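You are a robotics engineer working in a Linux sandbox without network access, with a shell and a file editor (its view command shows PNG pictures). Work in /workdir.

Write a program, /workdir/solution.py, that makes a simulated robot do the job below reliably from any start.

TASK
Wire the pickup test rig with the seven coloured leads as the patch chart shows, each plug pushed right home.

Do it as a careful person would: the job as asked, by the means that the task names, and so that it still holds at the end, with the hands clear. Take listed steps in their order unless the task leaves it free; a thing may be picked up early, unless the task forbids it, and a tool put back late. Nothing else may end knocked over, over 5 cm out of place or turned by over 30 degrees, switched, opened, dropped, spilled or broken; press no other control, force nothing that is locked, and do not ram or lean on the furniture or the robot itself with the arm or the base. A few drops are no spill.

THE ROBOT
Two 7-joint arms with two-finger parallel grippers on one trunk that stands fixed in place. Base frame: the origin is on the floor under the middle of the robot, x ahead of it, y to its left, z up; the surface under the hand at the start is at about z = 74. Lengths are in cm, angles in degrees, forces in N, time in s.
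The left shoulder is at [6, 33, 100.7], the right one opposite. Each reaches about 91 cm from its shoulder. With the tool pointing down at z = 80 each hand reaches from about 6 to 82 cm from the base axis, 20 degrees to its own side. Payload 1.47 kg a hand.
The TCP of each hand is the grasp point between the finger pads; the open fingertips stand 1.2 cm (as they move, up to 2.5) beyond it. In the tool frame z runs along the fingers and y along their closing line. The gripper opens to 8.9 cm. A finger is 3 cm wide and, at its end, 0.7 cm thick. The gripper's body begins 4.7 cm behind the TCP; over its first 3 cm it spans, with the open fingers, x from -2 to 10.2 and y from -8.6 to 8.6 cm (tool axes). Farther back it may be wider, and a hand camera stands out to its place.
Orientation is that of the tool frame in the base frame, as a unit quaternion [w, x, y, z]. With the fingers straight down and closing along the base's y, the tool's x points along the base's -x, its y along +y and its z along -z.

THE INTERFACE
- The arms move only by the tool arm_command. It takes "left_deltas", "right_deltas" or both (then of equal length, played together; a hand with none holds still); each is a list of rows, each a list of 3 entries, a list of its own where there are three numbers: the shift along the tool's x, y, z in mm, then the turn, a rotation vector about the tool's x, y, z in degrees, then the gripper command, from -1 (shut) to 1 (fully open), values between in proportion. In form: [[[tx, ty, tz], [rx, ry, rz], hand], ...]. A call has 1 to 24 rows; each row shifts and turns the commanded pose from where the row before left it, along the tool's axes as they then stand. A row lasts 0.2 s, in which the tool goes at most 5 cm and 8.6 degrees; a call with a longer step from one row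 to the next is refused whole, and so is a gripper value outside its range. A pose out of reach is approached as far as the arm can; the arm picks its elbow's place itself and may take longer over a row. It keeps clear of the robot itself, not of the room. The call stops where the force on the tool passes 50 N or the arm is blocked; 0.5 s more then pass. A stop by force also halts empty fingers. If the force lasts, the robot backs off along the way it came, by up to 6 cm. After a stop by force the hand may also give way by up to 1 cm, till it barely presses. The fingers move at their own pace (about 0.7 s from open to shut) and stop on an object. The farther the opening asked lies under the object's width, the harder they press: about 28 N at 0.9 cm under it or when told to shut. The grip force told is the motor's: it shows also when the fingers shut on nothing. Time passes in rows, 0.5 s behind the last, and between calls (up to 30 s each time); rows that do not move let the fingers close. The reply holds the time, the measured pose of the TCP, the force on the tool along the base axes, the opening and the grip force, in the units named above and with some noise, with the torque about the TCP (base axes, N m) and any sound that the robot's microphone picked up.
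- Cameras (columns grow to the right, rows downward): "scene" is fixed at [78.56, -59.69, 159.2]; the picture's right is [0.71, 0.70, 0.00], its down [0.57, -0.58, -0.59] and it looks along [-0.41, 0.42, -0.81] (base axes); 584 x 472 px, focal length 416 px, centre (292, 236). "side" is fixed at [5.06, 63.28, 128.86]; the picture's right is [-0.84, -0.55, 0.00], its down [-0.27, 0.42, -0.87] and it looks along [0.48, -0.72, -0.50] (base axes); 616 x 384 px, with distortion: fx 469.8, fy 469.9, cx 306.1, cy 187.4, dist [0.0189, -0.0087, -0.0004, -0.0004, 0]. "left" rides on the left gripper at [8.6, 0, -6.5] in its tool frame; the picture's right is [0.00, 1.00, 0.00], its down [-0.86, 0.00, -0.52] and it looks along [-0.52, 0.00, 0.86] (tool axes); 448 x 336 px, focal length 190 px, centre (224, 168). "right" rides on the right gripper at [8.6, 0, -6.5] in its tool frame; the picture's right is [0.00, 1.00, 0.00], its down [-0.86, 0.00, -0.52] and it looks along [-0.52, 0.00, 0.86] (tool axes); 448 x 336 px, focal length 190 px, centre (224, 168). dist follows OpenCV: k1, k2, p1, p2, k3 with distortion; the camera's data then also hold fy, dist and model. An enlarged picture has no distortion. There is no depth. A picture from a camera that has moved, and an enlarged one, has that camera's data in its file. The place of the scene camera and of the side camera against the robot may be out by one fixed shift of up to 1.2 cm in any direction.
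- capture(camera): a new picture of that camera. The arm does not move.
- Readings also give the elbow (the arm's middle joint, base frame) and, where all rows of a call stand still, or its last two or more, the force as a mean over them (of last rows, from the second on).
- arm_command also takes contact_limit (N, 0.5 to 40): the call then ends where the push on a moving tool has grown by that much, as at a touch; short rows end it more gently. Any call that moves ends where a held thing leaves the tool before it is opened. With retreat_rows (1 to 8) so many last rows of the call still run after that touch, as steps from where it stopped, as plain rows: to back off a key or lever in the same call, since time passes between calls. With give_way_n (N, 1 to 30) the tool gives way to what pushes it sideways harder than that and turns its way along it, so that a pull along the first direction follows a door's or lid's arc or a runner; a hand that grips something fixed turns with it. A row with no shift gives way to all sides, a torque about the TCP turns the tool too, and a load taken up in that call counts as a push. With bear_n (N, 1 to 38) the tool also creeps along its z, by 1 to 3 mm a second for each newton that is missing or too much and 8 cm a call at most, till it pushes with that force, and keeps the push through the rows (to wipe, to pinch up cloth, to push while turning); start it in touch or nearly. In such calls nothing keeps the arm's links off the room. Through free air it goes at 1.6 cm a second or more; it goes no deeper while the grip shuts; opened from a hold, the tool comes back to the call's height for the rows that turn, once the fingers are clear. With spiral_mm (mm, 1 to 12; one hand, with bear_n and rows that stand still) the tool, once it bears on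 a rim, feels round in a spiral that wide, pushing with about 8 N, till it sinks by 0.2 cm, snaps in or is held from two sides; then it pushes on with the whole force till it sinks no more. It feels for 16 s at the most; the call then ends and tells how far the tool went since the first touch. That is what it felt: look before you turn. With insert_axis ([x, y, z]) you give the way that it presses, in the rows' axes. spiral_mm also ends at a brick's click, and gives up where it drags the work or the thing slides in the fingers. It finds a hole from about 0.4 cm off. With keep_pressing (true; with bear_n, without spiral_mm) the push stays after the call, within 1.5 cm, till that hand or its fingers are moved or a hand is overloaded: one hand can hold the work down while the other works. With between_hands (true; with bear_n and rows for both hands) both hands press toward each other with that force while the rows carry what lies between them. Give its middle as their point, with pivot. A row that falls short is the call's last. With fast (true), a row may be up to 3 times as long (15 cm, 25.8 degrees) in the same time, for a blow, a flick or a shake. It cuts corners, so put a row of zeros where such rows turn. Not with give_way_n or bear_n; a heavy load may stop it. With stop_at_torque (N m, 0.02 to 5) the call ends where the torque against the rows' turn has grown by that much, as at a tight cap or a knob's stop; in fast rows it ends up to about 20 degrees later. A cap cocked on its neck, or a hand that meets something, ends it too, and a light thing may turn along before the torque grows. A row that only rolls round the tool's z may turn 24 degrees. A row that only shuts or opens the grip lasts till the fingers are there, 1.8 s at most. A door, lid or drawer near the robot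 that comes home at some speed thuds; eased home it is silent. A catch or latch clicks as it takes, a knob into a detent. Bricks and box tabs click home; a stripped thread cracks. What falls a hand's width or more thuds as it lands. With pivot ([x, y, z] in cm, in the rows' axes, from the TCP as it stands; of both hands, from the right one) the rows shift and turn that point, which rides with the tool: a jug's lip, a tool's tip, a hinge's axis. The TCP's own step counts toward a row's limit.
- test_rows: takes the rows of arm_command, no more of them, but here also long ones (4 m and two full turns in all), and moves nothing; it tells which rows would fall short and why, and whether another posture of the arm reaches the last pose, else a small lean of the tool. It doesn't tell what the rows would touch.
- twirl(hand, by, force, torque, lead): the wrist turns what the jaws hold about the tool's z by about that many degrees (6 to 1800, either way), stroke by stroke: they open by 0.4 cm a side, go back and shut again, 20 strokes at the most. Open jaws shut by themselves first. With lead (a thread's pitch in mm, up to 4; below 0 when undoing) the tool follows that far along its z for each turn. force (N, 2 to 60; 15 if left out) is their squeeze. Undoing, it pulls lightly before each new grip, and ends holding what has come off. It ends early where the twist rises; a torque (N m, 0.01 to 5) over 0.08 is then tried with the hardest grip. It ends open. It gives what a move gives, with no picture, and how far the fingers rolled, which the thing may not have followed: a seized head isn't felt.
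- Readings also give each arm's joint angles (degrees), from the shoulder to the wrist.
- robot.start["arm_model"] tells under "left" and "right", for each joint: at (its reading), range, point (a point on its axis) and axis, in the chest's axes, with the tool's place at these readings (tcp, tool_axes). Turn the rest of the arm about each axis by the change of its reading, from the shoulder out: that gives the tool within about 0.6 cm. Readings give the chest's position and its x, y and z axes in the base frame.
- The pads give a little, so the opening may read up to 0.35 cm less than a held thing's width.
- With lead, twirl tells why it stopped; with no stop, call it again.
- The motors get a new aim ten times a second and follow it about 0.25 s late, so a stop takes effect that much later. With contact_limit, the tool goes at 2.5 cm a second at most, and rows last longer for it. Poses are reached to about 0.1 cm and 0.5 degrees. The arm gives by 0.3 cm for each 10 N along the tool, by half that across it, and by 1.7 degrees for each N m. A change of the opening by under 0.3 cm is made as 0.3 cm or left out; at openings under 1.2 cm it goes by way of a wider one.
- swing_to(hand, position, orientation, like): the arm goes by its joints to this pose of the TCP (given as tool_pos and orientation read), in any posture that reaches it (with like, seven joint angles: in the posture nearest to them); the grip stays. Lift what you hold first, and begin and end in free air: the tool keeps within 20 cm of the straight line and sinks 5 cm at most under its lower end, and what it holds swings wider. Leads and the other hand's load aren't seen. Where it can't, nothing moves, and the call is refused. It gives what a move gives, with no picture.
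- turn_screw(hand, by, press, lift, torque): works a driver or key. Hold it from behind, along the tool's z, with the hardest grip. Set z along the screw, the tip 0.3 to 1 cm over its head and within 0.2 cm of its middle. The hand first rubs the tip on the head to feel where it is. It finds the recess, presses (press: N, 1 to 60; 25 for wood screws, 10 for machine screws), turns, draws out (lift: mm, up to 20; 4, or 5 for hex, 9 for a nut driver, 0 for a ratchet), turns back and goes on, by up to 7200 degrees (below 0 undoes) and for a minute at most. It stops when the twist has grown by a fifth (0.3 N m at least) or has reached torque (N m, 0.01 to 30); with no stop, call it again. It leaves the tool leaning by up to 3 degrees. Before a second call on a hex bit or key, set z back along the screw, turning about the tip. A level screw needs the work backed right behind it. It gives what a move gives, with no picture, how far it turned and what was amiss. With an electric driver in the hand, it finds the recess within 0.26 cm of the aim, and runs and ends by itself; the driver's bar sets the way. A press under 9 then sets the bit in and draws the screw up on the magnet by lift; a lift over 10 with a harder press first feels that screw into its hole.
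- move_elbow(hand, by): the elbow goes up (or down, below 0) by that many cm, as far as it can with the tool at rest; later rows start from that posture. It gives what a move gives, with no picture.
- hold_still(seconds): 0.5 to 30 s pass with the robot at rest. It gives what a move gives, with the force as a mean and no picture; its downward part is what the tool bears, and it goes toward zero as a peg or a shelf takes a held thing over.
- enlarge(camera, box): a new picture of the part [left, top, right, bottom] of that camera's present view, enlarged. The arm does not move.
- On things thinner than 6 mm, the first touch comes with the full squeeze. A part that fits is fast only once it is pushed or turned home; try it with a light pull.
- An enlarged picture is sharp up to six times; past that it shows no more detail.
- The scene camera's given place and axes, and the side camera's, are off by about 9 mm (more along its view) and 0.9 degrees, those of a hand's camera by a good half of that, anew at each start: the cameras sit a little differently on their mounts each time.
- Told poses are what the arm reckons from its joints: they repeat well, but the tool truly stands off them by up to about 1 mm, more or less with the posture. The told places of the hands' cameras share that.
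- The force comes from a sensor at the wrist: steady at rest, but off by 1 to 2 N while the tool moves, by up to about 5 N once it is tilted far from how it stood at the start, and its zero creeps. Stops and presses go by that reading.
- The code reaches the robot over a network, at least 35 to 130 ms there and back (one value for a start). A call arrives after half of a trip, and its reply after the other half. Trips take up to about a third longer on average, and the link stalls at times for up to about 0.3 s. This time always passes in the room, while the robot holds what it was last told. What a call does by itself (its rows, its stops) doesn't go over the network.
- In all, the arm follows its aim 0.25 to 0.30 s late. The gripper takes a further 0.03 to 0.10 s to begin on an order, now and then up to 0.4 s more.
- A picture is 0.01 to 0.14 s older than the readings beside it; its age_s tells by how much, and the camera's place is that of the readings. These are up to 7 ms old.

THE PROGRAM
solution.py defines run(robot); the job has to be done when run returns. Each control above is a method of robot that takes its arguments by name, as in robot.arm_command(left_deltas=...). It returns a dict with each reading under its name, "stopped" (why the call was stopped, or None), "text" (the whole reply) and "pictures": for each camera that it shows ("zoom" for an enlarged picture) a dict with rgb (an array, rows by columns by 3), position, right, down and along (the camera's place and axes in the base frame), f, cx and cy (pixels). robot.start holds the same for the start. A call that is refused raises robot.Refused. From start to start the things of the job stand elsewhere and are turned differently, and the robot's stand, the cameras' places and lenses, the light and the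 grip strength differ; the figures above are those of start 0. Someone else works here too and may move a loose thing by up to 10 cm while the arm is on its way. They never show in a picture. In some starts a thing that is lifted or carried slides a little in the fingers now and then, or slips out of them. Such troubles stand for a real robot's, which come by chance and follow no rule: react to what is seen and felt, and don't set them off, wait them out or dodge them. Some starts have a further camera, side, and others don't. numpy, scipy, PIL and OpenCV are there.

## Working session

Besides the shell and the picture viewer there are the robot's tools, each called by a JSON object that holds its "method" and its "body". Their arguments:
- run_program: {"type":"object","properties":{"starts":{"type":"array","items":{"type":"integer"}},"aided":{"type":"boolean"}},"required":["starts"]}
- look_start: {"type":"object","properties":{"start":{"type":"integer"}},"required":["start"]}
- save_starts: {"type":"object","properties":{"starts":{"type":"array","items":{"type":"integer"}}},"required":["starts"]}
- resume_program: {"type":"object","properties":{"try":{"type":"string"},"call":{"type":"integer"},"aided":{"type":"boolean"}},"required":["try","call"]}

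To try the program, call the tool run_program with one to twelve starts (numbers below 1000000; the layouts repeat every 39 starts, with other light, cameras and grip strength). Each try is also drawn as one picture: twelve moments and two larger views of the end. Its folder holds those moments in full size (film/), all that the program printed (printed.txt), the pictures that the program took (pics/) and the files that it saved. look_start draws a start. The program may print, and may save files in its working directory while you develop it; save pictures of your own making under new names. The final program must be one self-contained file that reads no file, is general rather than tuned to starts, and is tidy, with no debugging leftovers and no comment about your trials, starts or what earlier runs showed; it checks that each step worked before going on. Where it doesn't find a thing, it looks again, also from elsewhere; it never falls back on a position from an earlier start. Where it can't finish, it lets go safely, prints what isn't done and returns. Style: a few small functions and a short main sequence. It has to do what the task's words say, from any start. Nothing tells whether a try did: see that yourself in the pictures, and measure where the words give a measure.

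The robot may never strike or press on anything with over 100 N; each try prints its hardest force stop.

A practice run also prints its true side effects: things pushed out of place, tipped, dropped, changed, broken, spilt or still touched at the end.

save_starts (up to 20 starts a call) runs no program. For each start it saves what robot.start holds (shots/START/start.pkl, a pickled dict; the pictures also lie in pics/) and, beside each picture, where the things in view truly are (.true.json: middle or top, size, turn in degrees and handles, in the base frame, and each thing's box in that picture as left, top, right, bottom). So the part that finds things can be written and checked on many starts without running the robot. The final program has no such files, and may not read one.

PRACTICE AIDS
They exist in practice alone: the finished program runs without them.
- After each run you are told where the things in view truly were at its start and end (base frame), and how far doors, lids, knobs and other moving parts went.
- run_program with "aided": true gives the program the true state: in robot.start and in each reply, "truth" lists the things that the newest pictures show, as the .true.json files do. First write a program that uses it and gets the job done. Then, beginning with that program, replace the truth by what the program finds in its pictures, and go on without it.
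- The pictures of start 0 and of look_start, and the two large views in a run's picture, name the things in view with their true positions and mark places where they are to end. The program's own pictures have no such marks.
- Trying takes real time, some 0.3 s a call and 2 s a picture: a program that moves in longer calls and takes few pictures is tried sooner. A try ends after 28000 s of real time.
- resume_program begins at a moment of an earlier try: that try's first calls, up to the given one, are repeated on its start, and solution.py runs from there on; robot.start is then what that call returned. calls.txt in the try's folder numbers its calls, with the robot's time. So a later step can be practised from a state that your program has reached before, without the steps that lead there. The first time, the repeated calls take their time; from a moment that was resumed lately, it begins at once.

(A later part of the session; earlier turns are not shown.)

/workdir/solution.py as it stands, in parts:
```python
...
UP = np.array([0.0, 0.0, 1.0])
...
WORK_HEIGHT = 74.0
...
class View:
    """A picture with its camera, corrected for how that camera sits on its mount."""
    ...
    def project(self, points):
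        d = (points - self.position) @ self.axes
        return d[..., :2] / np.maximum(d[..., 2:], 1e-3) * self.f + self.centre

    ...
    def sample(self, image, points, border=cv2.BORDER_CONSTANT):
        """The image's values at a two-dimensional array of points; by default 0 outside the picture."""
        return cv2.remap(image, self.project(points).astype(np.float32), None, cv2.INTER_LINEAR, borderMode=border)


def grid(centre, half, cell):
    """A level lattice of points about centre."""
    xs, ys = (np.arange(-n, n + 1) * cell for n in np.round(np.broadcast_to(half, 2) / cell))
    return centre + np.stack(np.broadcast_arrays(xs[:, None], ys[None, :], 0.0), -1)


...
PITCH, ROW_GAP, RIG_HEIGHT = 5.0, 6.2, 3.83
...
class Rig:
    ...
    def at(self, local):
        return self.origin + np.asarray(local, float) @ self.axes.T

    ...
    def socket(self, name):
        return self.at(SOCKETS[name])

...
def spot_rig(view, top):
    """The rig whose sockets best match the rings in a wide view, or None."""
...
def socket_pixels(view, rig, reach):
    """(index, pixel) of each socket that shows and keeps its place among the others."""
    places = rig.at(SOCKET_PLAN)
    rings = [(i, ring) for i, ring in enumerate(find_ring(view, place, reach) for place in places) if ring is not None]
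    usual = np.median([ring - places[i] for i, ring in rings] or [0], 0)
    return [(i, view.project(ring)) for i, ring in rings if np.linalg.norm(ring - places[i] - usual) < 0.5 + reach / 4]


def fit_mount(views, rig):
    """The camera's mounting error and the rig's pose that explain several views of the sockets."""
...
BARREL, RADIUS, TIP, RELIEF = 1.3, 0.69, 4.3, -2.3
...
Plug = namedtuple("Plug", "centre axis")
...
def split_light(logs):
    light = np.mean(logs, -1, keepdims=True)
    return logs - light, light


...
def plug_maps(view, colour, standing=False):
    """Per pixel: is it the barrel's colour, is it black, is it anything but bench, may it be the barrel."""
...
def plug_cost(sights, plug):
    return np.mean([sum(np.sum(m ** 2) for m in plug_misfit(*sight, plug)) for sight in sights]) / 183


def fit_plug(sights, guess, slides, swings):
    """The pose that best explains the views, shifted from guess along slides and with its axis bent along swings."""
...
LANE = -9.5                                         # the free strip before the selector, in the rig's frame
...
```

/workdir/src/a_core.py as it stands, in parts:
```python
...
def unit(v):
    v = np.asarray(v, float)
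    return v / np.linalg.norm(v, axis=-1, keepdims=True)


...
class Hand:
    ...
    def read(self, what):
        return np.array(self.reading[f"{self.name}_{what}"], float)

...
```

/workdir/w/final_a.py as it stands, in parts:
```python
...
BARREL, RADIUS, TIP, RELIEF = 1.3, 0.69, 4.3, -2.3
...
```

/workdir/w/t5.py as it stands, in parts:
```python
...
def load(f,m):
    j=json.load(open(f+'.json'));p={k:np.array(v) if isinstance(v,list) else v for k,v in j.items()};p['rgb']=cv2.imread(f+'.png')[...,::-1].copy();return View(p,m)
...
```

View /workdir/w/m1.png

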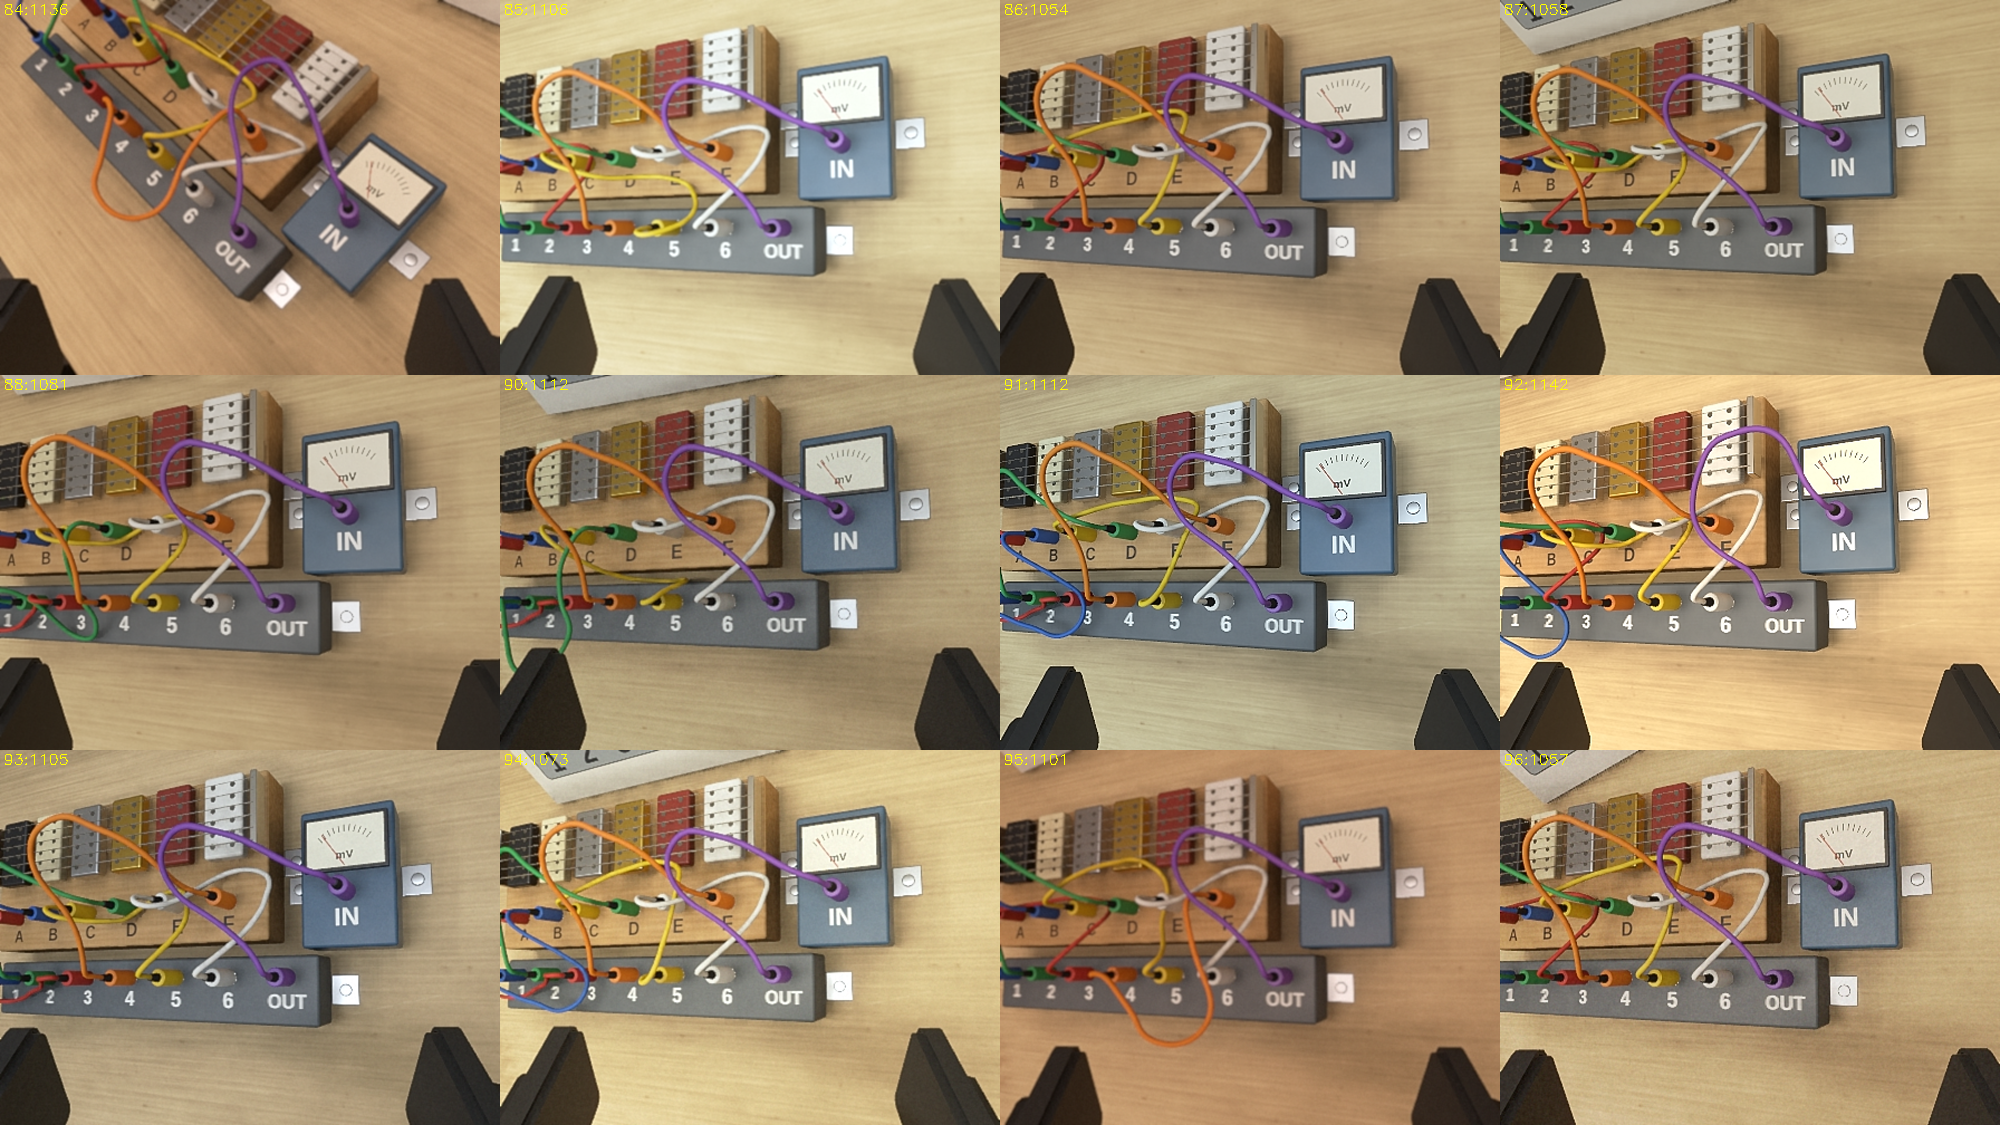

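View /workdir/w/m2.png

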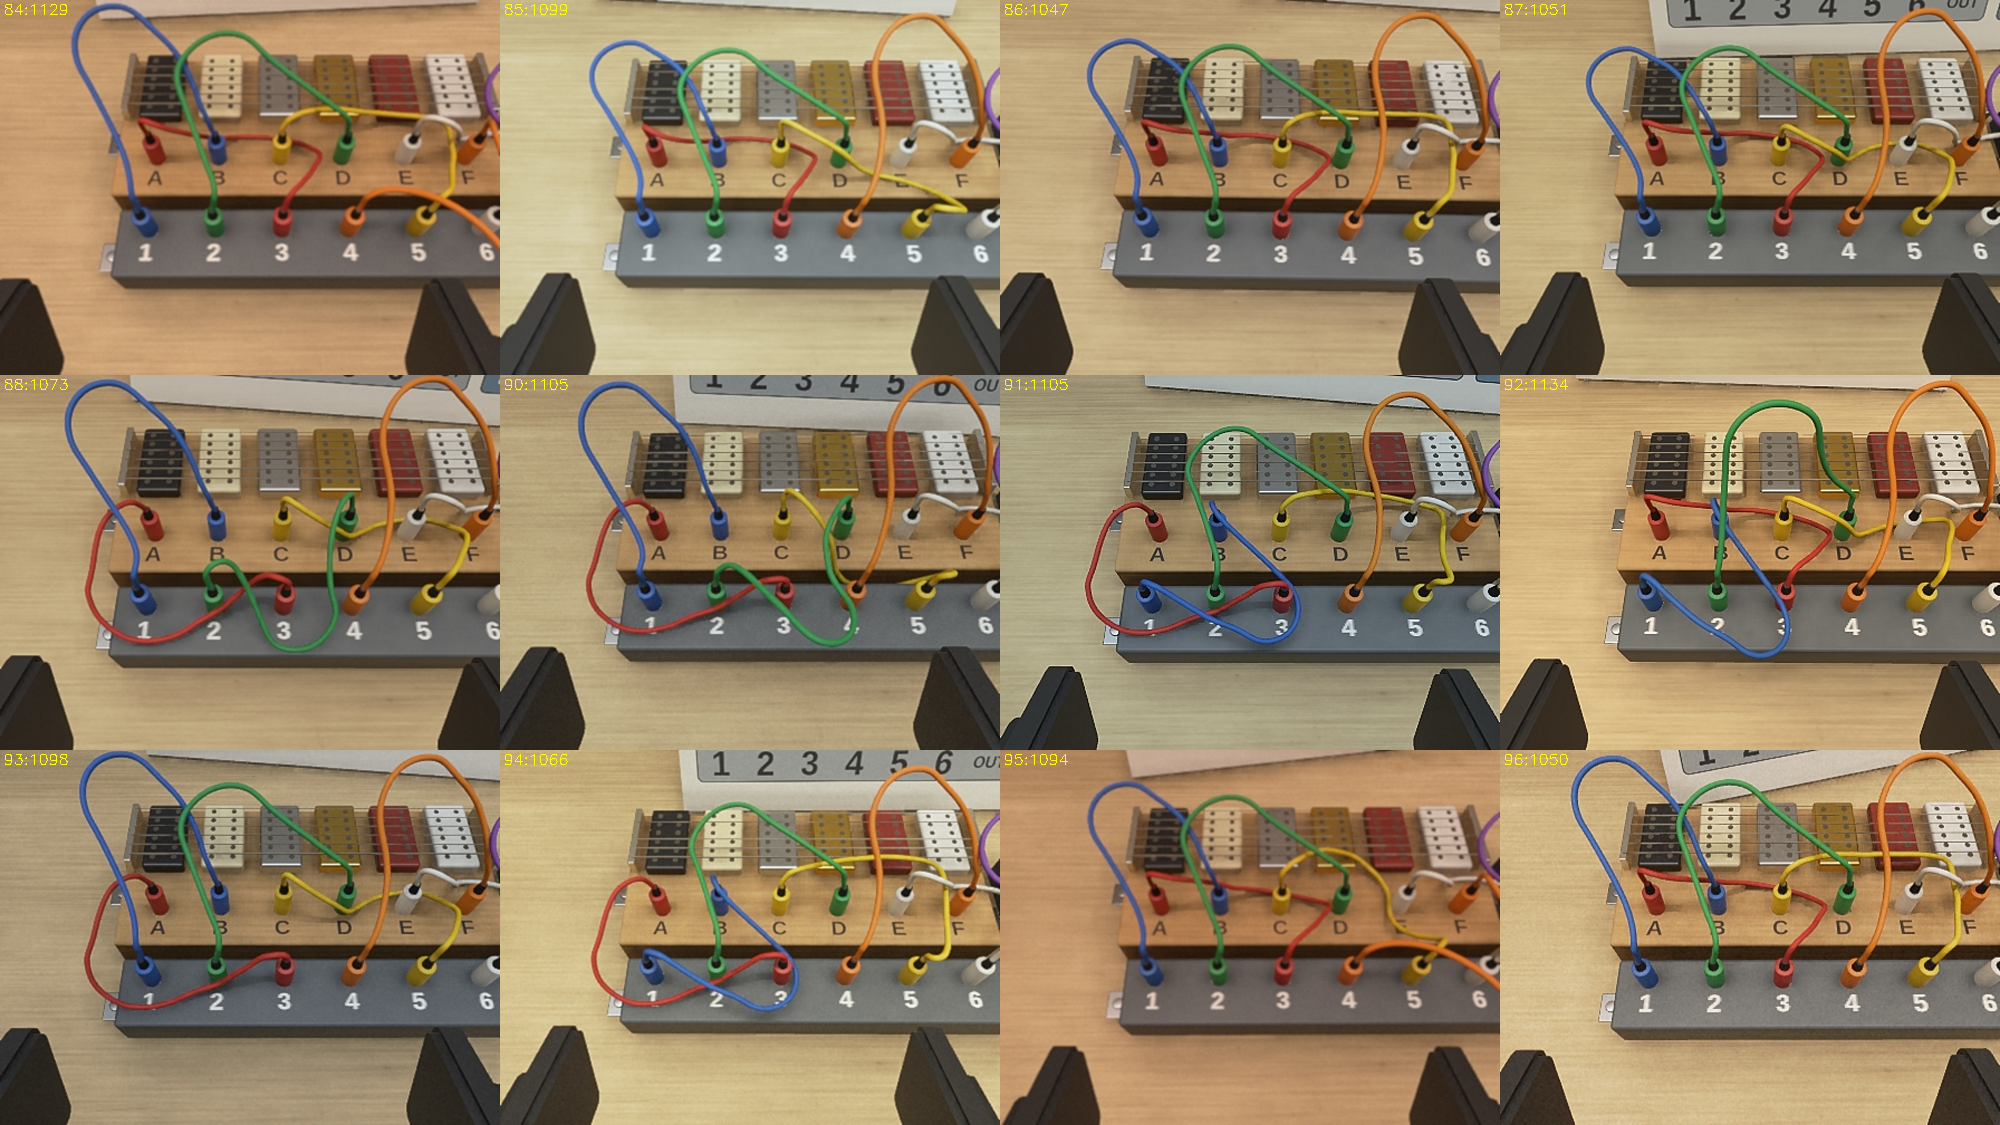

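```bash
cd /workdir && grep -n "^def \|^class \|^[A-Z_, ]* = " solution.py | head -150; sed -n '/^class View/,/^class /p' solution.py | head -70; sed -n '/^def survey/,/^def /p' solution.py; head -30 runs/062_start85/calls.txt | cut -c1-200
```

```text
15:UP = np.array([0.0, 0.0, 1.0])
16:LENS = np.array([8.6, 0.0, -6.5])                   # a hand camera in its tool frame
17:LENS_AXES = np.array([[0, 1, 0], [-0.8556, 0, -0.5176], [-0.5176, 0, 0.8556]]).T
18:FULL_OPENING = 8.87
19:SHOULDER, PARKED = (6, 33, 100.7), (38, 51, 111)    # for the left arm; the right one's are opposite
20:WRIST = 24.7                                        # how far it lies behind the TCP
21:WORK_HEIGHT = 74.0
22:CRUISE = 94                                         # the fingertips clear the cords from here up
25:class Setback(Exception):
29:class Lost(Setback):
35:def unit(v):
40:def heading(angle):
44:def bearing(v):
48:def turn(axis, angle):
52:def frame(z, x):
59:def tilt_between(a, b):
65:def facing(axes):
70:def roll_between(r0, r1):
75:def waypoints(start, goal, extra_roll=0, count=None):
83:def shifted(pose, shift):
87:def standoff(pose, distance):
93:class View:
116:def grid(centre, half, cell):
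122:def peaks(score, spacing, least):
129:class Hand:
271:def camera_pose(target, distance, azimuth=0, slant=(0, 0)):
282:PITCH, ROW_GAP, RIG_HEIGHT = 5.0, 6.2, 3.83
283:SOCKETS = {name: (0.0, -PITCH * i, 0.0) for i, name in enumerate(["1", "2", "3", "4", "5", "6", "OUT"])}
286:SOCKET_PLAN = np.array(list(SOCKETS.values()))
288:BLOCKS = [(-3.6, 1.7, -32.4, 2.3, 0), (2.9, 16.7, -28.4, 3.3, 0), (9.7, 16.7, -28.4, 3.6, 1.8),
292:class Rig:
315:def ring_scores(view, points, cell):
328:def spot_rig(view, top):
343:def find_ring(view, expected, reach):
357:def socket_pixels(view, rig, reach):
365:def fit_mount(views, rig):
389:BARREL, RADIUS, TIP, RELIEF = 1.3, 0.69, 4.3, -2.3
391:SHADES = {"red": (-0.01, -0.65, -0.49), "blue": (-0.85, -0.41, 0.26), "yellow": (0.15, 0.15, -0.8),
397:def ramp(x, low, high):
401:def split_light(logs):
406:def log_image(rgb):
410:def over_bench(rgb, tint):
424:def likeness(hue, light, colour, bounce):
437:def plug_maps(view, colour, standing=False):
451:ALONG, ACROSS = np.mgrid[-3.1:5:0.14, -1.12:1.13:0.14]
454:def plug_misfit(view, maps, plug):
477:def plug_cost(sights, plug):
481:def fit_plug(sights, guess, slides, swings):
500:def find_plugs(views, colour, centre, half, heights, hanging=False):
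529:DOTS = {name: (4.53 * i - 17, height) for names, height in ((list("123456") + ["OUT"], 8), ("ABCDEF", 19))
531:PANELS = [(-19.4, 8.3, 17.9, 26, (-0.13, -0.32, -0.67)), (-19.5, 12.8, 3.5, 9.7, (-0.38, -0.31, -0.25)),
535:def spot_dots(view, rig):
551:def chart_wiring(view, rig):
563:def read_chart(hand, rig):
575:GAP, SKIN = 2.7, 0.4                                # the opening before a grasp; the fingertips' rounding
576:FIRM = Plug(np.array([1.05, 0, 1.95]), np.array([0.6428, 0, 0.766]))      # the hold that can push a plug home
577:LANE = -9.5                                         # the free strip before the selector, in the rig's frame
581:def gripper_outline():
594:OUTLINE = gripper_outline()
597:def hold(angle, depth):
603:def holding(held, plug, back):
609:def room(rig, pose):
615:class Clutter:
617:    CELL, HALF = 0.25, 24
647:def grasps(rig, clutter, plugs, tried):
666:def upright(rig, socket, height):
671:def leans(rig, socket, held):
681:FINE = 0.025
682:STRIP = np.moveaxis(np.mgrid[-3.2:5.5:FINE, -1:1.001:FINE], 0, -1)         # along and across the firm hold
683:ARC = np.radians(np.linspace(-1, 1, 13))
685:EDGES = (np.c_[0.17 * (np.cos(60 * ARC) - 1), 0.7 * np.sin(60 * ARC)], np.c_[0 * ARC, 0.7 * np.sin(60 * ARC)],
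688:MARKS = np.array([[1.275, RADIUS], [-1.275, RADIUS], [4.38, 0.1]])
689:ASIDE = np.array([0.0, 1.0, 0.0])
692:def holds_barrel(hand):
696:def edge_scores(hand):
711:def find_marks(scores):
725:def moved_hold(slide, sink, tilt):
731:def check_hold(hand, leeway, in_socket=False):
757:HANG = 33                                           # a level plug so high over the table has the other's tip on it
758:LOOKOUTS = [(-5, 14), (12, 16), (-5, -42), (10, -48), (-9, -5), (-9, -25), (8, -5), (8, -25), (3, 30), (3, -62)]
761:class Bench:
782:def find_rig(bench):
792:def calibrate(bench, hand, rig):
807:def settled(rig, plug):
814:def views_of(bench, place, distance, zoom):
826:def loose_plugs(bench, views, colour, place, half):
833:def locate(bench, colour):
858:def refit(hand, colour, plug, zoom, slides, swings):
866:def ready(hand):
870:def grip(hand, colour, held, deep):
878:def let_go(hand):
892:def in_lane(rig, hand, aside, height):
897:def presenting(hand, place):
902:def take(hand, colour, grasp, route):
926:def pick_up(bench, colour):
945:def bring(hand, goal):
953:def dangle(rig, holder, slack):
972:def hanging_plugs(hand, colour, place):
985:def catch(rig, hand, colour):
1008:def take_both_ends(bench, colour, slack):
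1023:HOME, ALOFT = BARREL - TIP, 13                      # heights of a plug's tip over the rim
1024:SPRING = 2.45                                       # a tip this deep in a socket has passed its spring
1027:def carry(bench, left, right):
1037:def gather(bench):
1042:def tip_of(hand):
1046:def sight_rim(rig, hand, socket, side):
1061:def likeliest_spot(expected, dabs):
1073:def feel_for_socket(hand, rim, side):
1091:def push(hand, forces, harder=lambda: True):
1106:def press_shoulder(hand, forces):
1119:def draw_out(hand, distance):
1124:def pull_out(rig, hand, colour, socket, side):
1135:def sweep_in(rig, hand, socket, side):
1152:def lean_for(rig, hand, socket):
1160:def drive_home(hand, rim):
1174:def plug_in(bench, hand, colour, socket):
1200:def unplug(bench, hand, colour, socket):
1215:def connect(bench, colour, near, far, slack):
1232:def lay_down(bench):
1243:def regroup(bench, colour, afresh=False):
1263:def survey(bench):
1276:def unwired(rig, wiring):
1280:def wire(bench, lead):
1296:def is_empty(rig, views, socket):
1304:def inspect(bench):
1314:def run(robot):
class View:
    """A picture with its camera, corrected for how that camera sits on its mount."""

    def __init__(self, picture, mount, tint=None):
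        self.picture, self.rgb, self.f, self.tint = picture, picture["rgb"], picture["f"], tint
        axes = np.stack([picture["right"], picture["down"], picture["along"]], 1)
        self.position = picture["position"] + axes @ mount[:3]
        self.axes = axes @ turn(mount[3:], 1)
        self.centre = np.array([picture["cx"], picture["cy"]]) - 0.5

    def project(self, points):
        d = (points - self.position) @ self.axes
        return d[..., :2] / np.maximum(d[..., 2:], 1e-3) * self.f + self.centre

    def rays(self, pixels):
        d = (pixels - self.centre) / self.f
        return unit(np.concatenate([d, np.ones_like(d[..., :1])], -1) @ self.axes.T)

    def sample(self, image, points, border=cv2.BORDER_CONSTANT):
        """The image's values at a two-dimensional array of points; by default 0 outside the picture."""
        return cv2.remap(image, self.project(points).astype(np.float32), None, cv2.INTER_LINEAR, borderMode=border)


def grid(centre, half, cell):
    """A level lattice of points about centre."""
    xs, ys = (np.arange(-n, n + 1) * cell for n in np.round(np.broadcast_to(half, 2) / cell))
    return centre + np.stack(np.broadcast_arrays(xs[:, None], ys[None, :], 0.0), -1)


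def peaks(score, spacing, least):
    top = (score == ndimage.maximum_filter(score, spacing)) & (score > least)
    return sorted(map(tuple, np.argwhere(top)), key=lambda at: -score[at])


# ---------------------------------------------------------------- hands

class Hand:
def survey(bench):
    """Find the rig, calibrate both hands' cameras on it, and return the chart's wiring; or None."""
    for _ in range(3):
        try:
            rig = find_rig(bench)
            calibrate(bench, bench.left, rig)
            bench.rig = calibrate(bench, bench.right, rig)
            return read_chart(bench.right, bench.rig)
        except Setback as setback:
            print(f"Looking again: {setback}.")
    return None


def unwired(rig, wiring):
1 0.8 s arm_command
2 3.7 s swing_to
3 4.8 s arm_command
4 7.8 s swing_to
5 7.8 s test_rows
6 11.6 s arm_command
7 12.9 s arm_command
8 13.0 s enlarge
9 14.0 s arm_command
10 15.8 s swing_to
11 15.8 s test_rows
12 20.2 s arm_command
13 21.4 s arm_command
14 21.4 s enlarge
15 21.6 s test_rows
16 24.4 s arm_command
17 24.4 s enlarge
18 24.6 s test_rows
19 27.4 s arm_command
20 27.4 s enlarge
21 27.7 s test_rows
22 30.5 s arm_command
23 30.6 s enlarge
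24 30.8 s test_rows
25 34.1 s arm_command
26 34.1 s enlarge
27 37.2 s arm_command
28 40.0 s swing_to
29 40.0 s test_rows
30 44.0 s arm_command
```

```bash
cd /workdir && sed -n '292,526p;782,825p' solution.py; sed -n '/^class Hand/,/^def camera_pose/p' solution.py | grep -n "tint\|mount" 
```

```text
class Rig:
    def __init__(self, x, y, z, yaw):
        self.origin, self.yaw, self.axes = np.array([x, y, z]), yaw, turn(UP, yaw)
        self.table = z - RIG_HEIGHT
        self.seated = {}                            # socket: colour of the plug in it

    def at(self, local):
        return self.origin + np.asarray(local, float) @ self.axes.T

    def local(self, points):
        return (points - self.origin) @ self.axes

    def socket(self, name):
        return self.at(SOCKETS[name])

    def clearance(self, points):
        """How far each point is from the rig and the plugs in it."""
        plugs = [(x - 0.6, x + 0.6, y - 0.6, y + 0.6, 3.6) for x, y, _ in map(SOCKETS.get, self.seated)]
        x, y, z = np.moveaxis(self.local(points), -1, 0)
        return np.min([np.max([near - x, x - far, right - y, y - left, z - top], 0)
                       for near, far, right, left, top in BLOCKS + plugs], 0)


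def ring_scores(view, points, cell):
    """How much darker each point is than a socket's ring about it: all round, and on average."""
    image = view.sample(view.rgb[..., 2].astype(np.float32), points)
    n = int(0.7 / cell)
    dx, dy = np.mgrid[-n:n + 1, -n:n + 1] * cell
    radius, angle = np.hypot(dx, dy), np.arctan2(dy, dx)
    ring = (radius > 0.42) & (radius < 0.62)
    masks = [radius < 0.22] + [ring & (np.cos(angle - k * np.pi / 4) > 0.9) for k in range(8)]
    hole, *sectors = [cv2.filter2D(image, -1, (m / m.sum()).astype(np.float32)) for m in masks]
    mean = np.mean(sectors, 0)
    return (np.min(sectors, 0) - hole) / (mean + 10), mean - hole


def spot_rig(view, top):
    """The rig whose sockets best match the rings in a wide view, or None."""
    cell = 0.1
    points = grid(np.r_[view.position[:2] + [8, 0], top], (30, 45), cell)
    score = ndimage.maximum_filter(np.clip(ring_scores(view, points, cell)[0], 0, 0.3), 7)[::2, ::2]
    points, best = points[::2, ::2], (0, None)
    for yaw in np.arange(-15, 15.1, 1):
        offsets = np.round((SOCKET_PLAN @ turn(UP, yaw).T)[:, :2] / (2 * cell)).astype(int)
        total = cv2.blur(sum(np.roll(score, -o, (0, 1)) for o in offsets) / len(offsets), (3, 3))
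        at = np.unravel_index(total.argmax(), total.shape)
        if total[at] > best[0]:
            best = (total[at], Rig(*points[at], yaw))
    return best[1] if best[0] > 0.12 else None


def find_ring(view, expected, reach):
    """The middle of the socket that shows within reach of where it is expected, or None."""
    cell = 0.04
    points = grid(expected, reach + 0.8, cell)
    pixels = view.project(points[[0, 0, -1, -1], [0, -1, 0, -1]])
    score, contrast = (s[20:-20, 20:-20] for s in ring_scores(view, points, cell))
    a, b = np.unravel_index(score.argmax(), score.shape)
    if score[a, b] < 0.2 or pixels.min() < 0 or np.any(pixels > view.rgb.shape[1::-1]):
        return None
    near = np.hypot(*(np.indices(score.shape) - np.reshape([a, b], (2, 1, 1)))) * cell < 0.25
    weight = np.maximum(contrast - 0.7 * contrast[a, b], 0) * near
    return np.tensordot(weight, points[20:-20, 20:-20], 2) / weight.sum()


def socket_pixels(view, rig, reach):
    """(index, pixel) of each socket that shows and keeps its place among the others."""
    places = rig.at(SOCKET_PLAN)
    rings = [(i, ring) for i, ring in enumerate(find_ring(view, place, reach) for place in places) if ring is not None]
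    usual = np.median([ring - places[i] for i, ring in rings] or [0], 0)
    return [(i, view.project(ring)) for i, ring in rings if np.linalg.norm(ring - places[i] - usual) < 0.5 + reach / 4]


def fit_mount(views, rig):
    """The camera's mounting error and the rig's pose that explain several views of the sockets."""
    x = np.r_[np.zeros(6), rig.origin, rig.yaw]
    for reach in (1.6, 0.4):
        seen = [(v.picture, socket_pixels(View(v.picture, x[:6]), Rig(*x[6:]), reach)) for v in views]
        seen = [(picture, *map(np.array, zip(*found))) for picture, found in seen if len(found) >= 6]
        if len(seen) < 4:
            raise Setback("too few views of the sockets")

        def misfit(x):
            places = Rig(*x[6:]).at(SOCKET_PLAN)
            errors = [View(picture, x[:6]).project(places[index]) - pixels for picture, index, pixels in seen]
            own = [(e - 0.88 * e.mean(0)).ravel() for e in errors]      # the arm's own error shifts a whole view
            return 4 * np.concatenate(own + [0.7 * x[:6], [4 * (x[8] - WORK_HEIGHT - RIG_HEIGHT)]])

        x = least_squares(misfit, x, loss="soft_l1").x
    if np.median(np.abs(misfit(x))) > 3:
        raise Setback("the views of the sockets disagree")
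    return x[:6], Rig(*x[6:])


# ---------------------------------------------------------------- finding plugs

# A plug along its axis, from the middle of its barrel.
BARREL, RADIUS, TIP, RELIEF = 1.3, 0.69, 4.3, -2.3
# Each lead's colour over the bench's: logarithms of the ratios in red, green and blue.
SHADES = {"red": (-0.01, -0.65, -0.49), "blue": (-0.85, -0.41, 0.26), "yellow": (0.15, 0.15, -0.8),
          "green": (-0.77, -0.05, -0.23), "white": (0.16, 0.29, 0.51), "orange": (0.17, -0.16, -0.5),
          "purple": (-0.33, -0.59, 0.24)}
Plug = namedtuple("Plug", "centre axis")


def ramp(x, low, high):
    return np.clip((x - low) / (high - low), 0, 1)


def split_light(logs):
    light = np.mean(logs, -1, keepdims=True)
    return logs - light, light


def log_image(rgb):
    return np.log(cv2.GaussianBlur(rgb.astype(np.float32), (0, 0), 0.7) + 8)


def over_bench(rgb, tint):
    """A picture's hue and lightness against the bench's, whose hue is about tint."""
    hue, light = split_light(log_image(rgb))
    for _ in range(2):
        bench = np.linalg.norm(hue - tint, axis=2) < 0.08
        if bench.mean() > 0.03:
            tint = np.median(hue[bench], 0)
    light = light[..., 0]
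    usual = np.percentile(light[bench] if bench.mean() > 0.03 else light, 60)
    weight = (bench & (np.abs(light - usual) < 0.35)).astype(np.float32)
    level = ((cv2.blur(light * weight, (61, 61)) + 0.05 * usual) / (cv2.blur(weight, (61, 61)) + 0.05))
    return hue - tint, light - level


def likeness(hue, light, colour, bounce):
    """From 0 to 1, how much each pixel has this colour when that much of its light comes off the bench."""
    own, white = (split_light(np.array(SHADES[name]))[0] for name in (colour, "white"))
    wanted = own - bounce * white * (colour != "white")
    along = hue @ wanted / (wanted @ wanted)
    across = np.linalg.norm(hue - along[..., None] * wanted, axis=2) / np.linalg.norm(wanted)
    pure = ramp(across / np.maximum(along, 0.6), 0.5, 0.27)
    if colour == "white":                           # told from grey by its lightness
        return pure * ramp(along, 0.14, 0.34) * ramp(light - 0.65 * along, -0.95, -0.7)
    grey = max(white @ wanted / (wanted @ wanted), 0)
    return pure * ramp(along, 0.2 + 0.8 * grey, 0.7 + 0.3 * grey) * ramp(light, -2.2, -1.85)


def plug_maps(view, colour, standing=False):
    """Per pixel: is it the barrel's colour, is it black, is it anything but bench, may it be the barrel."""
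    hue, light = over_bench(view.rgb, view.tint)
    barrel = np.max([likeness(hue, light, colour, bounce) for bounce in ((0, 1) if standing else (0,))], 0)
    black = ramp(light, -0.3, -0.8) * (1 - barrel)
    thing = ramp(np.linalg.norm(hue, axis=2) + 0.3 * np.abs(light), 0.08, 0.2)
    maybe = barrel
    if standing and colour == "white":              # its side takes on the bench's hue
        strength = np.linalg.norm(hue, axis=2)
        pale = ramp(strength - 0.4 * light, 0.03, 0.1) * ramp(strength, 0.35, 0.2) * ramp(light, -1.1, -0.8)
        maybe = np.maximum(barrel, pale)
    return np.dstack([barrel, black, thing, maybe]).astype(np.float32)


ALONG, ACROSS = np.mgrid[-3.1:5:0.14, -1.12:1.13:0.14]


def plug_misfit(view, maps, plug):
    """What a view shows about a plug less what it should: barrel, cord, strain relief and pin."""
    ray = unit(plug.centre - view.position)
    side = np.cross(plug.axis, ray)
    sine = max(np.linalg.norm(side), 0.2)
    seen = view.sample(maps, plug.centre + ALONG[..., None] * plug.axis + ACROSS[..., None] * side / sine)
    cap = np.sqrt(np.maximum(RADIUS ** 2 - ACROSS ** 2, 0)) * (plug.axis @ ray) / sine
    ends = np.where(ALONG * cap < 0, np.where(np.abs(ACROSS) > 0.35, np.abs(cap), 0), np.abs(cap))

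    def inside(distance):
        return ramp(distance, -0.15, 0.15)

    barrel = inside(RADIUS - np.abs(ACROSS)) * inside(BARREL + ends - np.abs(ALONG))
    relief = inside(0.3 - np.abs(ACROSS)) * inside(-BARREL - ends - 0.1 - ALONG) * inside(ALONG - RELIEF - 0.1)
    pin = inside(0.32 - np.abs(ACROSS)) * inside(TIP - ALONG)
    near_pin = (ALONG > BARREL + ends + 0.2) & (np.abs(ACROSS) < 0.7)
    cord = (ALONG < RELIEF - 0.3) & (np.abs(ACROSS) < 0.2)
    telling = (np.abs(ALONG) < 2.3) * (1 - 0.7 * near_pin * pin) + 0.7 * (cord | (ALONG >= 2.3) & (pin == 0) & near_pin)
    lead = barrel + cord
    return ((seen[..., 0] * (1 - lead) + (seen[..., 3] - 1) * lead) * telling, (seen[..., 1] - 1) * relief * 1.4,
            (seen[..., 2] - pin) * near_pin * 0.5 * (1 - abs(plug.axis[2])))   # an upright pin mirrors the bench


def plug_cost(sights, plug):
    return np.mean([sum(np.sum(m ** 2) for m in plug_misfit(*sight, plug)) for sight in sights]) / 183


def fit_plug(sights, guess, slides, swings):
    """The pose that best explains the views, shifted from guess along slides and with its axis bent along swings."""
    def posed(x):
        bend = x[len(slides):] @ swings / 3
        return Plug(guess.centre + x[:len(slides)] @ slides + bend * BARREL / 2, unit(guess.axis + bend))

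    def misfit(x):
        return np.concatenate([m.ravel() for sight in sights for m in plug_misfit(*sight, posed(x))] + [x])

    x = np.zeros(len(slides) + len(swings))
    for _ in range(12):
        jac = np.stack([(misfit(x + d) - misfit(x - d)) / 0.1 for d in 0.05 * np.eye(len(x))], 1)
        change = np.linalg.lstsq(jac, -misfit(x), rcond=None)[0]
        x += min((change * k for k in (0.5, 1, 2, 4)), key=lambda c: np.sum(misfit(x + c) ** 2))
        if np.abs(change).max() < 0.005:
            break
    return posed(x)


def find_plugs(views, colour, centre, half, heights, hanging=False):
    """The plugs of a colour that the views agree on, the best match first."""
    sights = [(view, plug_maps(view, colour, hanging)) for view in views]
    layers, scores = np.stack([grid(np.r_[centre[:2], z], half, 0.25) for z in heights]), []
    for view, maps in sights:
        size = 0.35 * view.f / np.linalg.norm(view.position - centre)
        blob = cv2.GaussianBlur(maps[..., 0], (0, 0), size) - cv2.GaussianBlur(maps[..., 0], (0, 0), 4 * size)
        scores.append([view.sample(blob, layer) for layer in layers])
    rises = (-1, -1.7, -4) if hanging else (0, -0.6, -1.7)
    axes = [unit(heading(a) + UP * rise) for rise in rises for a in range(0, 360, 20)] + [-UP]
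    found = []
    for at in peaks(np.mean(scores, 0), 9, 0.28)[:8]:
        guess = min((Plug(layers[at], axis) for axis in axes), key=lambda p: plug_cost(sights, p))
        if plug_cost(sights, guess) < 0.8:
            swings = frame(guess.axis, np.array([0.1, 0.2, 1]))[:, :2].T
            found.append(fit_plug(sights, guess, np.eye(3), swings))
            if not hanging:
                found.append(fit_plug(sights, Plug(found[-1].centre, -found[-1].axis), np.eye(3), swings))
    found, plugs = sorted(((plug_cost(sights, plug), plug) for plug in found), key=lambda f: f[0]), []
    for cost, plug in found:
        distinct = all(np.linalg.norm(plug.centre - other.centre) > 1.2 for other in plugs)
        if distinct and cost < min(0.28, found[0][0] + 0.1):
            plugs.append(plug)
    return plugs


# ---------------------------------------------------------------- the chart
def find_rig(bench):
    hand = bench.use(bench.right)
    for x, y, distance in [(47, -5, 46), (45, -18, 40), (45, 10, 40), (55, -5, 40), (35, -5, 40)]:
        view = hand.look_from(np.array([x, y, WORK_HEIGHT + RIG_HEIGHT]), distance, (0.1, 0), 1.3)
        rig = view and spot_rig(view, WORK_HEIGHT + RIG_HEIGHT)
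        if rig:
            return rig
    raise Setback("the rig is not in sight")


def calibrate(bench, hand, rig):
    """Learn from the sockets how the hand's camera sits and tints; return the rig as this hand sees it."""
    side, middle, hand.mount = bench.use(hand).side, rig.at([3, -17, 0]), np.zeros(6)
    stations = [(32, 0, 0.15, 0), (28, -50, 0, -0.15), (36, 0, 0.4, 0), (28, 35, 0.1, -0.3), (30, -25, 0.05, -0.5),
                (33, 25, 0.45, 0.3), (33, -30, 0.5, -0.4), (34, 15, -0.2, 0), (31, 0, 0.2, 0.45), (34, 0, 0.7, 0)]
    views = (hand.look_from(middle, distance, (x, y * side), 1.6, (azimuth * side, 0))
             for distance, azimuth, x, y in stations)
    views = list(islice((view for view in views if view and len(socket_pixels(view, rig, 1.6)) >= 7), 5))
    hand.mount, rig = fit_mount(views, rig)
    strip = grid(rig.at([LANE, -15, -RIG_HEIGHT]), (3, 12), 0.5)
    colours = np.vstack([View(view.picture, hand.mount).sample(view.rgb, strip).reshape(-1, 3) for view in views])
    hand.tint = np.median(split_light(np.log(colours[colours.min(1) > 30] + 8.0))[0], 0)
    return rig


def settled(rig, plug):
    """The plug, laid flat on the table if it nearly is."""
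    if plug.centre[2] < rig.table + RADIUS + 0.35 and abs(plug.axis[2]) < 0.22:
        return Plug(np.r_[plug.centre[:2], rig.table + RADIUS], unit(plug.axis * [1, 1, 0]))
    return plug


def views_of(bench, place, distance, zoom):
    """Views of a place from three sides, none from behind the rig."""
    ahead = max(0.1, (bench.rig.local(place)[0] - 12) / distance)
    slants = [(ahead, -0.45), (ahead, 0.45), (ahead + 0.4, 0), (3 * ahead - 0.6, 0)]
    for hand in bench.hands_for(place):
        bench.use(hand).open_to(FULL_OPENING)
        views = list(islice(filter(None, (hand.look_from(place, distance, slant, zoom) for slant in slants)), 3))
        if len(views) >= 2:
            return views
    return []


6:        self.mount, self.tint = np.zeros(6), None
123:        d = ((point - p - r @ LENS) @ r @ LENS_AXES - self.mount[:3]) @ turn(self.mount[3:], 1)
128:        return View(reply["pictures"]["zoom"], self.mount, self.tint)
```

```bash
cd /workdir && cat > w/t_h62.py <<'E'
import sys,glob,os,json
sys.path.insert(0,'/workdir')
from solution import *
np.set_printoptions(precision=2,suppress=True,linewidth=200)
W={'1':'blue','B':'blue','2':'green','D':'green','3':'red','A':'red','4':'orange','F':'orange','5':'yellow','C':'yellow','6':'white','E':'white','OUT':'purple','IN':'purple'}
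def pic(f):
    j=json.load(open(f[:-3]+'json'));j={k:np.array(v) if isinstance(v,list) else v for k,v in j.items()}
    j['rgb']=cv2.imread(f)[...,::-1].copy();return j
names=['2','3','4','5','OUT','A','B','C','D','F','IN']
print('start',*['%6s'%n for n in names])
for d in sorted(glob.glob('/workdir/runs/062_*')):
    fs=sorted([f for f in glob.glob(d+'/pics/*.png') if '/000_' not in f],key=lambda f:int(os.path.basename(f).split('_')[0]))
    P=[pic(f) for f in fs[:26]]
    rig=spot_rig(View(P[0],np.zeros(6)),WORK_HEIGHT+RIG_HEIGHT)
    cal=[p for p in P if abs(p['f']/190-1.6)<0.01]
    cal=[View(p,np.zeros(6)) for p in cal];cal=[v for v in cal if len(socket_pixels(v,rig,1.6))>=7]
    mounts={}
    for h,vs in (('l',cal[:5]),('r',cal[5:10])):
        m,r=fit_mount(vs,rig)
        strip=grid(r.at([LANE,-15,-RIG_HEIGHT]),(3,12),0.5)
        c=np.vstack([View(v.picture,m).sample(v.rgb,strip).reshape(-1,3) for v in vs])
        mounts[h]=(m,r,np.median(split_light(np.log(c[c.min(1)>30]+8.0))[0],0))
    last=[pic(f) for f in fs[-6:]]
    # which hand took the pictures: the one whose mount explains the known plugs best
    def sights(p,h,n):
        m,r,t=mounts[h];v=View(p,m,t);u=v.project(r.socket(n)+UP*BARREL)
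        return (v,plug_maps(v,W[n],True)) if 25<u[0]<423 and 20<u[1]<250 else None
    def cost(ps,h,ns):
        r=mounts[h][1]
        return np.mean([plug_cost([s],Plug(r.socket(n)+UP*BARREL,-UP)) for p in ps for n in ns for s in [sights(p,h,n)] if s])
    hs=[min('lr',key=lambda h:cost(last[:3],h,['2','3','D']))]*3+[min('lr',key=lambda h:cost(last[3:],h,['OUT','IN','D']))]*3
    out=[]
    for n in names:
        S=[s for p,h in zip(last,hs) for s in [sights(p,h,n)] if s]
        r=mounts[hs[-1]][1];g=Plug(r.socket(n)+UP*BARREL,-UP)
        f=fit_plug(S,g,np.eye(3),np.zeros((0,3)))
        out.append(f.centre[2]-g.centre[2])
    print(d.split('start')[1],''.join(hs)[2:4],*['%6.2f'%o for o in out],flush=True)
E
timeout 560 python3 w/t_h62.py
```

```text
start      2      3      4      5    OUT      A      B      C      D      F     IN
84 rr  -0.12  -0.04   0.09   0.22  -0.12  -0.04   0.03  -0.02   0.16  -0.17  -0.09
85 rr  -0.12  -0.16  -0.06   0.44  -0.08   0.08  -0.00  -0.01   0.16  -0.12  -0.08
86 rr  -0.20  -0.22  -0.13   0.19  -0.22  -0.16  -0.10  -0.22   0.00  -0.25  -0.24
87 rr  -0.12  -0.16   0.11   0.13  -0.10  -0.08  -0.01  -0.08   0.27  -0.15  -0.08
88 rr  -0.23  -0.28  -0.13   0.08  -0.28   0.03  -0.03  -0.32  -0.00  -0.35  -0.31
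90 rr  -0.04  -0.13  -0.17   0.19  -0.17  -0.03  -0.04  -0.17   0.05  -0.20  -0.13
91 rr  -0.19  -0.19  -0.33  -0.16  -0.18  -0.14  -0.16  -0.27  -0.09  -0.29  -0.22
92 rr  -0.05   0.05  -0.10   0.02  -0.09  -0.23   0.22  -0.15   0.25  -0.06  -0.06
93 rr  -0.16  -0.23  -0.14  -0.12  -0.20  -0.44  -0.08  -0.19   0.04  -0.22  -0.13
94 rr  -0.02  -0.06   0.02  -0.05  -0.13  -0.04  -0.00  -0.14   0.14  -0.16  -0.11
95 rr  -0.10  -0.06   0.11   0.39  -0.14   0.72  -0.09  -0.07   0.17  -0.15   0.00
96 rr  -0.12  -0.15  -0.11   0.10  -0.18  -0.07  -0.01  -0.18   0.10  -0.16  -0.19
```

```bash
cd /workdir && cat > w/t_h62b.py <<'E'
src=open('/workdir/w/t_h62.py').read().split("    last=[pic")[0].replace("for d in sorted(glob.glob('/workdir/runs/062_*')):","ims=[]\nfor d in [f'/workdir/runs/062_start{s}' for s in sys.argv[1].split(',')]:")
src+='''
    m,r,t=mounts['r'];row=[]
    for n,ks in (('5',(-6,-5,-4,-2,-1)),('4',(-6,-2)),('C',(-6,)),('3',(-6,-2)),('OUT',(-3,))):
        for k in ks:
            v=View(pic(fs[k]),m,t);p=r.socket(n);ray=p+UP-v.position
            side=unit(np.cross(ray,UP));Z,X=np.mgrid[4.5:-2:-0.02,-1.6:1.6:0.02]
            im=cv2.remap(v.rgb,v.project(p+Z[...,None]*UP+X[...,None]*side).astype(np.float32),None,cv2.INTER_CUBIC)[...,::-1].copy()
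            for z in (0,2.6):
                a=np.linspace(0,6.283,24);ring=p+UP*z+RADIUS*np.c_[np.cos(a),np.sin(a),0*a]
                nrm=np.cross(side,UP);dirs=ring-v.position;q=v.position+dirs*(((p-v.position)@nrm)/(dirs@nrm))[:,None]
                for w in q: cv2.circle(im,(int(((w-p)@side+1.6)/0.02),int((4.5-(w-p)[2])/0.02)),1,(255,255,0),-1)
            cv2.putText(im,'%s %s'%(d[-2:],n),(2,14),0,0.5,(0,255,255),1);row.append(im)
    ims.append(np.hstack(row))
cv2.imwrite('/workdir/w/m.png',np.vstack(ims))
'''
exec(src)
E
python3 w/t_h62b.py 85,95,84,86
```

```text
start      2      3      4      5    OUT      A      B      C      D      F     IN
```

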